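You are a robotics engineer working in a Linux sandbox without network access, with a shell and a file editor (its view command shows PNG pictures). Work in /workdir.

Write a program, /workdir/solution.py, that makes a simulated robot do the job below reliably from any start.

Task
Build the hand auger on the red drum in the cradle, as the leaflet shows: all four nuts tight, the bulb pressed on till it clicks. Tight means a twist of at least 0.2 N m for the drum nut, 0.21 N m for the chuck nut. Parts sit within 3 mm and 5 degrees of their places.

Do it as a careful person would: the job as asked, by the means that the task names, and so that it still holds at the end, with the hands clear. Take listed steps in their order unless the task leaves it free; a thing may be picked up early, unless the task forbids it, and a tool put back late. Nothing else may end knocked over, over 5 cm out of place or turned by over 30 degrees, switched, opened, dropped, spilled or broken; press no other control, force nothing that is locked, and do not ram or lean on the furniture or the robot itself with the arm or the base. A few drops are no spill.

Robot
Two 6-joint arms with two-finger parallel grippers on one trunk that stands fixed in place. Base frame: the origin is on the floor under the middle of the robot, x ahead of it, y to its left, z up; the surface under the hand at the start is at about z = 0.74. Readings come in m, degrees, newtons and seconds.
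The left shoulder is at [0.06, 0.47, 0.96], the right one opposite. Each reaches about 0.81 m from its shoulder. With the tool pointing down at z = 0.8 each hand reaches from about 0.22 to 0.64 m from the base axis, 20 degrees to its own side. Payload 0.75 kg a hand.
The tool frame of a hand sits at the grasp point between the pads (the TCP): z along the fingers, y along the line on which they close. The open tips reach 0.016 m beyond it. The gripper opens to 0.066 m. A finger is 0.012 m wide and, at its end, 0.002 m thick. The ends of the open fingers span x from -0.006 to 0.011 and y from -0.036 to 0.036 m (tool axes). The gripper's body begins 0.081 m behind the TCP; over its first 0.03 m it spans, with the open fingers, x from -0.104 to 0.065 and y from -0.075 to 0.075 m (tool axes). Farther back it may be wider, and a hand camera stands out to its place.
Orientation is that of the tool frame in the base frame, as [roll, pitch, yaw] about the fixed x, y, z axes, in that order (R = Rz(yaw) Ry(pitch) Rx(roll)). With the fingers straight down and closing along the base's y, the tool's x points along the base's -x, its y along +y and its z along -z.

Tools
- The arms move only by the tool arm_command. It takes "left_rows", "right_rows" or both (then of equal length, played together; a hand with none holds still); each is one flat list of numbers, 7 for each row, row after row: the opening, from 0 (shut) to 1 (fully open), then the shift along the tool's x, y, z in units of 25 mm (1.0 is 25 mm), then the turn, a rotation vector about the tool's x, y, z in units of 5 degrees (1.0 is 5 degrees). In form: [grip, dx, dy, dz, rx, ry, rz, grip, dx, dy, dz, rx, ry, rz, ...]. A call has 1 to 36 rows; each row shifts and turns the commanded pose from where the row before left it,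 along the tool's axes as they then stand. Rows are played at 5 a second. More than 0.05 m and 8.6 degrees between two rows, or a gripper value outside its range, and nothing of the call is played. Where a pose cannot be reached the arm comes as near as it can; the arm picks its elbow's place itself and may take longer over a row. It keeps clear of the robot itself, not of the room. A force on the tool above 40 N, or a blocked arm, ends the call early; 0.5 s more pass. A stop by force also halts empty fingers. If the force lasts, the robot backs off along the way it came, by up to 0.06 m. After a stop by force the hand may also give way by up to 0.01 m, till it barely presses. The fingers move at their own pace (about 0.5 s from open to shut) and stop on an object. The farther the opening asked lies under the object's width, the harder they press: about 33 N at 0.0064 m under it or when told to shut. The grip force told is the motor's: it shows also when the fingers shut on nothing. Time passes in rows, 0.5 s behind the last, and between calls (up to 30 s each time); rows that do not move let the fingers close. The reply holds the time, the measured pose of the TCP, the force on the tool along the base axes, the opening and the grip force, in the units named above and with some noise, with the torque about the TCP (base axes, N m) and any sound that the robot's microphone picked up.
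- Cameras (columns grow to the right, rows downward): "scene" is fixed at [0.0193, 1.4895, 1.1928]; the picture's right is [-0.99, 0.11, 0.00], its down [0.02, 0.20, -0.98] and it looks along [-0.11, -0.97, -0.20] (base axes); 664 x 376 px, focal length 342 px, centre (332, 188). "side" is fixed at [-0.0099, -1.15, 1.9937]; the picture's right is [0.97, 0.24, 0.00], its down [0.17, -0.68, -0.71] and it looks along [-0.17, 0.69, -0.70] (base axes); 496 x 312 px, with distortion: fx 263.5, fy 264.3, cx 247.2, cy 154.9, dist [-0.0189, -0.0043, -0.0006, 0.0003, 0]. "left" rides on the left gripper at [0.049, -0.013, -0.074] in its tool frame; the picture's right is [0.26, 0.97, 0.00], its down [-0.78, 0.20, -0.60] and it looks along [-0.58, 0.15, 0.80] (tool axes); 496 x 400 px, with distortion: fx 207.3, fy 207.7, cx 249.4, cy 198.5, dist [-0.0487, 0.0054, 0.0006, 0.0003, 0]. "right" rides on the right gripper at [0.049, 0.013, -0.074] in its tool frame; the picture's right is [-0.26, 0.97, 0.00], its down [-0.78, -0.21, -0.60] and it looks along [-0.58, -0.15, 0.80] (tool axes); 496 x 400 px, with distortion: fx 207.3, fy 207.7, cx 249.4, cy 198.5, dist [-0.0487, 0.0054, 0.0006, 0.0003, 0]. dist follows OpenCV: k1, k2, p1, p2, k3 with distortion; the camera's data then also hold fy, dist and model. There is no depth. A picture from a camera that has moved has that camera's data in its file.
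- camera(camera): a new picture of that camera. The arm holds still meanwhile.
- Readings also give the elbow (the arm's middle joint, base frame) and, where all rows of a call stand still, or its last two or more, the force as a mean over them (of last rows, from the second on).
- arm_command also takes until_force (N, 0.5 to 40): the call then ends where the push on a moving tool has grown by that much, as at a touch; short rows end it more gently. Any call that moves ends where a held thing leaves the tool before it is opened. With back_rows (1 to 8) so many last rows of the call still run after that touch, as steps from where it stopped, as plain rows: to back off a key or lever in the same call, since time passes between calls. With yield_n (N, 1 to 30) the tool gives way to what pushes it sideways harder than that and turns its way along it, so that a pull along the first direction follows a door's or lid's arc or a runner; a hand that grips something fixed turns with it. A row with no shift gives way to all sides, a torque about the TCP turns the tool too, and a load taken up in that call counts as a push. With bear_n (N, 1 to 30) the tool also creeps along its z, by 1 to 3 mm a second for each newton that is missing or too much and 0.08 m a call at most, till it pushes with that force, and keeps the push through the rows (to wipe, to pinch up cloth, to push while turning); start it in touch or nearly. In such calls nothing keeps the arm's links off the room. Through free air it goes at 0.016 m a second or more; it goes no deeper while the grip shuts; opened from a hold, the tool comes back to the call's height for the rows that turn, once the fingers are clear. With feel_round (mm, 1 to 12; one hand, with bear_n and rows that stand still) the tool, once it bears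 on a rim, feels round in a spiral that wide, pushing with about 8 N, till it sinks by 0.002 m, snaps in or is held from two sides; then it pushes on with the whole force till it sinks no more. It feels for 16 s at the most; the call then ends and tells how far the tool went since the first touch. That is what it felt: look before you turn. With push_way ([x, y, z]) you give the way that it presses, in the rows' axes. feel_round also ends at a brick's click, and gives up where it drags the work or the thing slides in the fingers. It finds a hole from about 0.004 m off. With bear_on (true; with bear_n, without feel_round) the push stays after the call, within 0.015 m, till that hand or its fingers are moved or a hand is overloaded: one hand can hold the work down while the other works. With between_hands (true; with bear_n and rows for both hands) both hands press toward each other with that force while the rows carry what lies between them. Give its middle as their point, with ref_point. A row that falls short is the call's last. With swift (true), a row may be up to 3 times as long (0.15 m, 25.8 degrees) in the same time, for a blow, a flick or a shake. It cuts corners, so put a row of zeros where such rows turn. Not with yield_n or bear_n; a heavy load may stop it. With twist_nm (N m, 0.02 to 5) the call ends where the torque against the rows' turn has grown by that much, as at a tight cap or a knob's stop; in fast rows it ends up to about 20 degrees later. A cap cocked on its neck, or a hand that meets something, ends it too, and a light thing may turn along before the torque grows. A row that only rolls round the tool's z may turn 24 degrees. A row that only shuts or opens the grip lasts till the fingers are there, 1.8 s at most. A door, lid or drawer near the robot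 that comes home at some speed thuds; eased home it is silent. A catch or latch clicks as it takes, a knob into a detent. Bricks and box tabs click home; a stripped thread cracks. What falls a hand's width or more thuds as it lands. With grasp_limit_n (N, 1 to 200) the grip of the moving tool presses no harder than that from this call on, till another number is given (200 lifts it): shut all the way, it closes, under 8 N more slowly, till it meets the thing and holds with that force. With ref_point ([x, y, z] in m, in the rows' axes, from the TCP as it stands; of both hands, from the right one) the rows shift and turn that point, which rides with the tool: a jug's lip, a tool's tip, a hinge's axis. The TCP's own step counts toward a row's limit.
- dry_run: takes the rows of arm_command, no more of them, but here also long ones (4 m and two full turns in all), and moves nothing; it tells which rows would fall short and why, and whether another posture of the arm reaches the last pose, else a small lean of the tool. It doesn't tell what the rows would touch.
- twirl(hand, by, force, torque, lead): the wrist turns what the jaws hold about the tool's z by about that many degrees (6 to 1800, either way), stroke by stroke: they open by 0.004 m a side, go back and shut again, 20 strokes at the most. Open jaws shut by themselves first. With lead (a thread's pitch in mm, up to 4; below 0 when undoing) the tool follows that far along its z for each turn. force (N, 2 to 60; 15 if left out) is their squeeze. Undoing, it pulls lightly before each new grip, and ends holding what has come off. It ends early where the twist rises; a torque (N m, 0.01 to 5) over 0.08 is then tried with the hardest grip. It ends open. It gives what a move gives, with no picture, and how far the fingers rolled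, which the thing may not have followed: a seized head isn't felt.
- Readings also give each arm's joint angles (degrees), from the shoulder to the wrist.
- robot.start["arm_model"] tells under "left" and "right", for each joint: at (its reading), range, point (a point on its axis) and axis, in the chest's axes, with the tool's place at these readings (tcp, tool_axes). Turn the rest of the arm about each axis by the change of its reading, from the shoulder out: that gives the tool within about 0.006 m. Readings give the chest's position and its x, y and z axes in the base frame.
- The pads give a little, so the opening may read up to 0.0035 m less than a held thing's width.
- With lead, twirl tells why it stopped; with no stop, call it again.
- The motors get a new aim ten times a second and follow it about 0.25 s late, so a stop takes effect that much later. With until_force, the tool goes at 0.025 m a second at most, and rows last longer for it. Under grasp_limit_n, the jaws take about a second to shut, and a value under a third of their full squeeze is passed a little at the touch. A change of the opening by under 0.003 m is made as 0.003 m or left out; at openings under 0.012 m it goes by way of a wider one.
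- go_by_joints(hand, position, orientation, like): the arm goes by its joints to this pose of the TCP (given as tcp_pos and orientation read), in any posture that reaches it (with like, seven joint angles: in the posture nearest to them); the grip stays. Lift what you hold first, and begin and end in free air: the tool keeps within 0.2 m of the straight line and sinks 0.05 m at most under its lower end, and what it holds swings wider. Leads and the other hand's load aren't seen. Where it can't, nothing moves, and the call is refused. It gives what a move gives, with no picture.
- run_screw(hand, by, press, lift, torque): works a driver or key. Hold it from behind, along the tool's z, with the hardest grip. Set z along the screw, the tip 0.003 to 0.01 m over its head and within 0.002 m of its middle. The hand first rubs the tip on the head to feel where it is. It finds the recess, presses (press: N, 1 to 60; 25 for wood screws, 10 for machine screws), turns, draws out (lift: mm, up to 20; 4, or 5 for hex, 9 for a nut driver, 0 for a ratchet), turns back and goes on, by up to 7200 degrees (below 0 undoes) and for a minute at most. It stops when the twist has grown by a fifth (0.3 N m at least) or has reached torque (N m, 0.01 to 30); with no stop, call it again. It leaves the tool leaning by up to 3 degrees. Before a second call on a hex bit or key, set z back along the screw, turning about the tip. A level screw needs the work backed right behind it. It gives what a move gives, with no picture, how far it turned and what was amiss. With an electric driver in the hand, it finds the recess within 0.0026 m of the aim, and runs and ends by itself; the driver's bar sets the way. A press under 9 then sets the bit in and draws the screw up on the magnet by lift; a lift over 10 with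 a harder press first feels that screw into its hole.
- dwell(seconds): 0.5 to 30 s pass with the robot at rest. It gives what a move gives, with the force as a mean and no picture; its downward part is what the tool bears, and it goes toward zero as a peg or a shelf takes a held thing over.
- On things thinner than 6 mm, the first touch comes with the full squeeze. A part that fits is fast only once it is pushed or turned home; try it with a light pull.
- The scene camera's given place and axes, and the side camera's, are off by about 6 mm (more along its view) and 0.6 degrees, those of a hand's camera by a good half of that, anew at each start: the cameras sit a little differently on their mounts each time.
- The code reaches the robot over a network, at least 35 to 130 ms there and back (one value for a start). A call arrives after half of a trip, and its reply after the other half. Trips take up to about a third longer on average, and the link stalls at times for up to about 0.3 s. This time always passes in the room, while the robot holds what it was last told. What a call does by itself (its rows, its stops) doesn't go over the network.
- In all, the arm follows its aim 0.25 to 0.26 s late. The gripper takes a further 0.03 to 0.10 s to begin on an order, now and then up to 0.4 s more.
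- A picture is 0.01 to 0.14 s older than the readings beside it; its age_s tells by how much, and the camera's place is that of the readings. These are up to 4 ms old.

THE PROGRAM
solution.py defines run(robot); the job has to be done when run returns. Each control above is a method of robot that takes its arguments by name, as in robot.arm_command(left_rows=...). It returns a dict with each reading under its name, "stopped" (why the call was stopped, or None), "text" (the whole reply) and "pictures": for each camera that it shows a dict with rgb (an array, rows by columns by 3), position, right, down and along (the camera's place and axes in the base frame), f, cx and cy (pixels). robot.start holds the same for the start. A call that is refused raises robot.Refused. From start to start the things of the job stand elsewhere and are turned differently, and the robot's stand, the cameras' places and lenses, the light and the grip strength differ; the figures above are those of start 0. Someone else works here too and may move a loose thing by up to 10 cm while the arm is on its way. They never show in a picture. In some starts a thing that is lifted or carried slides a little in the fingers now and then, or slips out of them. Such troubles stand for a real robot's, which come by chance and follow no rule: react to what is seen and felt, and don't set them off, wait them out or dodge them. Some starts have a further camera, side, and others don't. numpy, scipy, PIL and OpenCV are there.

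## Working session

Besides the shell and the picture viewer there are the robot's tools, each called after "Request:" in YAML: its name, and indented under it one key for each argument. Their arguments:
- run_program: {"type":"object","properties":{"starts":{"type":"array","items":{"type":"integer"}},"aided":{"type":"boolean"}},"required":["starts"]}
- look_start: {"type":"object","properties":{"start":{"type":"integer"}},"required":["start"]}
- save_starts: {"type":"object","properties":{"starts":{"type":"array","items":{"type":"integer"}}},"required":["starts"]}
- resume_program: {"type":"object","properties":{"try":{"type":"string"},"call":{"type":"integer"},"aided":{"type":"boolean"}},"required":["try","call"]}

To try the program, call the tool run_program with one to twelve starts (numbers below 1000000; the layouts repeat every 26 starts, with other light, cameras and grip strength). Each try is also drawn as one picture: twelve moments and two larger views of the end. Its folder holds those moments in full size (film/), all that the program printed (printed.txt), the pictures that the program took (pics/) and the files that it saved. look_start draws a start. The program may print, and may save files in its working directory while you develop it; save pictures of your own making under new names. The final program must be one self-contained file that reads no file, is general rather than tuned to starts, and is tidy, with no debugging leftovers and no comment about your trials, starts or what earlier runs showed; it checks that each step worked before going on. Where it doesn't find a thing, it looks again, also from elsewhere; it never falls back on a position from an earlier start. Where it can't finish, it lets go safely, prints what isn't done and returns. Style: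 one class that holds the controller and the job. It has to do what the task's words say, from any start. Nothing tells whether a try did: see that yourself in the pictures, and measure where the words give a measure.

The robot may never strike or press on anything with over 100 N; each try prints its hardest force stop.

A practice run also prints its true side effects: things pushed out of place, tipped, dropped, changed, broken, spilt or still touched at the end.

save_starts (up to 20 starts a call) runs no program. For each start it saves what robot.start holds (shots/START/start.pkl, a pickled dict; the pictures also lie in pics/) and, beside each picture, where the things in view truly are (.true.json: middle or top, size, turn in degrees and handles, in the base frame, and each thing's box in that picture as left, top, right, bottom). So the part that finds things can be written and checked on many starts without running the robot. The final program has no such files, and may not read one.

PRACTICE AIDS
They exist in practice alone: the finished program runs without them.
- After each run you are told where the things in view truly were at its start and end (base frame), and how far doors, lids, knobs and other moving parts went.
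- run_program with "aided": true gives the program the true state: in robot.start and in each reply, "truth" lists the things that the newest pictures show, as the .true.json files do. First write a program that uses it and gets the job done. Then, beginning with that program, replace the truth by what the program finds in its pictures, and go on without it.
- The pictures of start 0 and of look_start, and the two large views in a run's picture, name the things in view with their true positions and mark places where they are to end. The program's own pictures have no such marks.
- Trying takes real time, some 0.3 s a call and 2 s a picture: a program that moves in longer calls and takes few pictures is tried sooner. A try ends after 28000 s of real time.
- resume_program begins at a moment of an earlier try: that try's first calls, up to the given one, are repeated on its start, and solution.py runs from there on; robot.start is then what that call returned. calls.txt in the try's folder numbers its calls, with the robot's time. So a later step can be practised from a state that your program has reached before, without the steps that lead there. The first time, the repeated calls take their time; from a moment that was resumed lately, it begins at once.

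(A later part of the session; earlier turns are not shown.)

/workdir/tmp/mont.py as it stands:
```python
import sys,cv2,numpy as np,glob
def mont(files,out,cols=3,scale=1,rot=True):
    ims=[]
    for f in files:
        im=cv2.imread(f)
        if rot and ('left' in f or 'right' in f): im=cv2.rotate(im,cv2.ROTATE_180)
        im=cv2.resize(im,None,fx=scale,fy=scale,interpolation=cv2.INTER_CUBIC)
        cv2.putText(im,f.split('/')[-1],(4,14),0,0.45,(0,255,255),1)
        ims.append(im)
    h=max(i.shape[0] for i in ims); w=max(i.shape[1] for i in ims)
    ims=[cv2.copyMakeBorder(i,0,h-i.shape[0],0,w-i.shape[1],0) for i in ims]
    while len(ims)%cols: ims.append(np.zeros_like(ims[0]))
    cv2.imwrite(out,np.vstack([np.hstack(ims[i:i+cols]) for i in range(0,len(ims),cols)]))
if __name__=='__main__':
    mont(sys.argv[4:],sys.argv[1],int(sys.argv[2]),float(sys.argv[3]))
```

Request:
run_program:
  starts: [0]
  aided: true

```text
start 0: the program ran to its end; ended at 102 s after 114 calls; force stops 0; side effects: none; picture: runs/006_start0/film.png
truly, at the start (base frame, m): cable coil middle [0.625, 0.358, 0.838], turned -96.0 degrees; drum cover middle [0.421, 0.311, 0.804], turned -60.0 degrees; thrust ring middle [0.614, 0.204, 0.744], turned 58.0 degrees; pistol grip middle [0.591, -0.093, 0.763], turned 2.0 degrees; cable collet middle [0.393, 0.027, 0.747], turned 149.0 degrees; drum nut middle [0.321, -0.046, 0.747], turned -125.0 degrees; drum nut middle [0.661, -0.163, 0.747], turned 102.0 degrees; drum nut middle [0.53, -0.211, 0.747], turned -40.0 degrees; chuck nut middle [0.319, -0.193, 0.758], turned 10.0 degrees; auger bulb middle [0.412, -0.236, 0.763], turned 11.0 degrees; auger parts board middle [0.4, -0.115, 0.749], turned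 -90.0 degrees; auger drum middle [0.538, 0.1, 0.787], turned -90.0 degrees; thick washer middle [0.407, -0.319, 0.758], turned -90.0 degrees; thick washer middle [0.407, -0.373, 0.758], turned -90.0 degrees; sleeve board middle [0.435, -0.4, 0.751], turned -90.0 degrees; thumb nut middle [0.407, -0.427, 0.756], turned -90.0 degrees
truly, at the end (base frame, m): cable coil middle [0.625, 0.358, 0.838], turned -96.0 degrees; drum cover middle [0.421, 0.311, 0.804], turned -60.0 degrees; thrust ring middle [0.614, 0.204, 0.744], turned 58.0 degrees; pistol grip middle [0.591, -0.093, 0.763], turned 2.0 degrees; cable collet middle [0.393, 0.027, 0.747], turned 149.0 degrees; drum nut middle [0.321, -0.046, 0.747], turned -125.0 degrees; drum nut middle [0.661, -0.163, 0.747], turned 102.0 degrees; drum nut middle [0.53, -0.211, 0.747], turned -40.0 degrees; chuck nut middle [0.319, -0.193, 0.758], turned 10.0 degrees; auger bulb middle [0.412, -0.236, 0.763], turned 11.0 degrees; auger parts board middle [0.4, -0.115, 0.749], turned -90.0 degrees; thick washer middle [0.407, -0.319, 0.758], turned -90.0 degrees; sleeve board middle [0.435, -0.4, 0.751], turned -90.0 degrees; auger drum middle [0.538, 0.1, 0.787], turned -90.0 degrees; thumb nut middle [0.407, -0.427, 0.756], turned -90.0 degrees; long sleeve middle [0.467, -0.427, 0.766], turned -90.0 degrees
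5.7  2.5]
goto left [0.397  0.3086 0.9046] [-5.8  6.4  1.9]
NOT OK left [0.3707 0.3212 0.8844] [  25.5885   -3.8764  155.6713 -180.       26.7949  180.    ]
NOT OK left [0.4336 0.3333 0.8266] [  16.279    17.6149  145.3245  167.636    38.2334 -175.6017]
NOT OK left [0.4501 0.3282 0.8104] [  16.3599   22.7827  141.4081  168.0685   39.452  -176.0573]
goto left [0.3707 0.3212 0.8844] [-1.8  4.9  4. ]
NOT OK left [0.3512 0.3305 0.8707] [  25.5885   -7.3173  154.8877 -180.       12.5703  180.    ]
NOT OK left [0.4133 0.3396 0.8178] [  17.0728   13.2952  145.3001  165.0816   23.9993 -172.3644]
NOT OK left [0.4277 0.3363 0.798 ] [  16.8327   19.2945  142.0708  166.141    26.703  -173.786 ]
goto left [0.3512 0.3305 0.8707] [-4.3  2.5  7. ]
left cmd [0.4  0.25 0.98] err mm [-79.3 -16.1  68. ] rot [ 3.7  -3.2   5.25] None [-6.4, 7.0, -4.5] 55.0 open 0.066
goto left [0.4982 0.1213 0.894 ] [-1.5  2.8  3.2]
goto left [0.4646 0.1844 0.8533] [-2.7  4.   3.9]
goto left [0.4671 0.0485 0.8406] [-0.5  3.9  1. ]
goto left [0.4534 0.1312 0.8054] [-22.4 -26.5  32.9]
goto left [0.3827 0.0408 0.7746] [-10.4   1.4   5. ]
left cmd [0.35 0.25 0.98] err mm [ -79.  -139.    82.1] rot [ 7.47 -1.94 12.68] None [0.1, 0.2, -6.9] 73.3 open 0.066
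goto right [ 0.319 -0.193  0.81 ] [-0.4  1.6  0.2]
goto right [ 0.3075 -0.2053  0.8063] [ 0.4  1.5 -0.6]
right cmd [ 0.35 -0.25  0.86] err mm [-5.4 -1.7 -6. ] rot [-0.33  0.99  0.25] None [-1.2, -0.1, -7.7] 79.6 open 0.066
goto right [ 0.412 -0.236  0.82 ] [1.5 0.9 0.5]
NOT OK right [ 0.3959 -0.2467  0.803 ] [  33.6149   17.7045  137.2251  180.       14.9296 -180.    ]
goto right [ 0.3959 -0.2467  0.803 ] [ 1.   1.8 -1.4]
right cmd [ 0.45 -0.25  0.86] err mm [-51.3   1.5 -55.7] rot [ 14.   -19.5   -1.05] None [-1.0, -2.9, -7.0] 84.0 open 0.066
NOT OK right [ 0.6237 -0.1868  0.7707] None
NOT OK right [ 0.7147 -0.164   0.75  ] None
goto right [ 0.53  -0.211  0.79 ] [-111.1  -27.5   26.7]
NOT OK right [ 0.5114 -0.2212  0.7812] [  28.8576   33.5842  114.4779  180.       13.0621 -180.    ]
goto right [ 0.5114 -0.2212  0.7812] [-4.6  0.  -3.8]
right cmd [ 0.52 -0.18  0.86] err mm [-83.5 -18.2   7.5] rot [-4.41 11.07  4.48] None [-0.4, -0.6, -6.4] 91.8 open 0.066
NOT OK right [ 0.6323 -0.0348  0.7881] None
NOT OK right [ 0.659  -0.0217  0.7889] None
goto right [ 0.5463 -0.1033  0.827 ] [-8.4  1.2 -3.7]
NOT OK right [ 0.6761 -0.0352  0.7808] None
goto right [ 0.5612 -0.1135  0.8154] [-8.3 -1.1 -5.3]
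goto right [ 0.3834 -0.1323  0.8358] [-12.8   0.3  -5.6]
```

```bash
cd /workdir; F=($(ls runs/006_start0/pics/*left.png | tail -n +2) $(ls runs/006_start0/pics/*right.png | tail -n +2)); echo ${#F[@]}; python3 tmp/mont.py tmp/v.png 2 2 ${F[@]:0:4}; python3 tmp/mont.py tmp/v2.png 3 1.33 ${F[@]:4:9};  python3 tmp/mont.py tmp/v3.png 3 1.33 ${F[@]:13:9}; python3 tmp/mont.py tmp/v4.png 3 1.33 ${F[@]:22:9}; head -40 runs/006_start0/printed.txt
```

```text
28
right cmd [ 0.33 -0.35  1.  ] err mm [ 0.7  4.2 -2.8] rot [0.2 0.8 0.1] None [9.4, 5.5, 2.6] 2.0 open 0.066
left cmd [0.55 0.22 1.  ] err mm [-0.2 -2.5  7.2] rot [-0.53  0.19  0.33] None [2.6, -1.3, 4.1] 4.0 open 0.066
goto left [0.73 0.2  0.93] [ 1.3  0.2 -0.1]
goto left [0.73 0.14 0.9 ] [-1.5 -0.8  0. ]
NOT OK left [0.715 0.06  0.89 ] [ 33.209   68.8225  25.5833 -10.3088  26.0631  11.8896]
goto left [0.715 0.06  0.89 ] [ 0.8  0.2 -2.1]
goto left [0.71 0.1  0.86] [ 0.1 -0.3 -2.1]
left cmd [0.55 0.22 1.  ] err mm [  3.4  -4.9 -10.2] rot [ 0.11  0.71 -0.14] None [11.3, -6.9, -0.4] 13.2 open 0.066
left cmd [0.5  0.36 1.  ] err mm [  3.5  -4.7 -10.6] rot [-0.22  1.4  -0.46] None [11.2, -3.7, 0.6] 14.6 open 0.066
NOT OK left [0.591  0.3647 0.94  ] [  11.2124   15.7223  114.2694  180.        9.9917 -180.    ]
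NOT OK left [0.623  0.3684 0.923 ] [   9.808    22.2962  107.542   172.9119    9.9049 -173.7188]
NOT OK left [0.6311 0.3714 0.9206] [   9.1895   23.6473  105.7613  169.3861    9.5536 -170.5418]
goto left [0.591  0.3647 0.94  ] [-0.2 -0.7  0.2]
goto left [0.5758 0.3413 0.95  ] [-3.  -0.3  1.7]
goto left [0.5858 0.3658 0.8693] [-1.7  0.7  1.2]
goto left [0.5907 0.3648 0.8206] [-0.9  0.5  0.8]
goto left [0.5977 0.3361 0.8206] [-1.4  0.  -0.6]
left cmd [0.52 0.33 0.95] err mm [-32.8 -11.6  22.3] rot [2.14 3.68 1.71] None [11.4, -5.8, 0.0] 32.6 open 0.066
NOT OK left [0.6702 0.2113 0.7558] [22.6644 69.5312 33.1209  1.211  57.3787 -3.4566]
goto left [0.5986 0.2114 0.792 ] [-12.9  -1.5   3. ]
left cmd [0.52 0.25 0.95] err mm [-67.9 -18.4  37.8] rot [3.48 3.11 1.56] None [10.6, -7.5, 0.7] 38.0 open 0.066
left cmd [0.4  0.31 0.98] err mm [-70.  -26.1  49.8] rot [3.35 2.35 1.9 ] None [8.4, -6.6, 2.4] 39.5 open 0.066
goto left [0.415 0.3   0.92 ] [-3.3  5.7  2.5]
goto left [0.397  0.3086 0.9046] [-5.8  6.4  1.9]
NOT OK left [0.3707 0.3212 0.8844] [  25.5885   -3.8764  155.6713 -180.       26.7949  180.    ]
NOT OK left [0.4336 0.3333 0.8266] [  16.279    17.6149  145.3245  167.636    38.2334 -175.6017]
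NOT OK left [0.4501 0.3282 0.8104] [  16.3599   22.7827  141.4081  168.0685   39.452  -176.0573]
goto left [0.3707 0.3212 0.8844] [-1.8  4.9  4. ]
NOT OK left [0.3512 0.3305 0.8707] [  25.5885   -7.3173  154.8877 -180.       12.5703  180.    ]
NOT OK left [0.4133 0.3396 0.8178] [  17.0728   13.2952  145.3001  165.0816   23.9993 -172.3644]
NOT OK left [0.4277 0.3363 0.798 ] [  16.8327   19.2945  142.0708  166.141    26.703  -173.786 ]
goto left [0.3512 0.3305 0.8707] [-4.3  2.5  7. ]
left cmd [0.4  0.25 0.98] err mm [-79.3 -16.1  68. ] rot [ 3.7  -3.2   5.25] None [-6.4, 7.0, -4.5] 55.0 open 0.066
goto left [0.4982 0.1213 0.894 ] [-1.5  2.8  3.2]
goto left [0.4646 0.1844 0.8533] [-2.7  4.   3.9]
goto left [0.4671 0.0485 0.8406] [-0.5  3.9  1. ]
goto left [0.4534 0.1312 0.8054] [-22.4 -26.5  32.9]
goto left [0.3827 0.0408 0.7746] [-10.4   1.4   5. ]
left cmd [0.35 0.25 0.98] err mm [ -79.  -139.    82.1] rot [ 7.47 -1.94 12.68] None [0.1, 0.2, -6.9] 73.3 open 0.066
goto right [ 0.319 -0.193  0.81 ] [-0.4  1.6  0.2]
```

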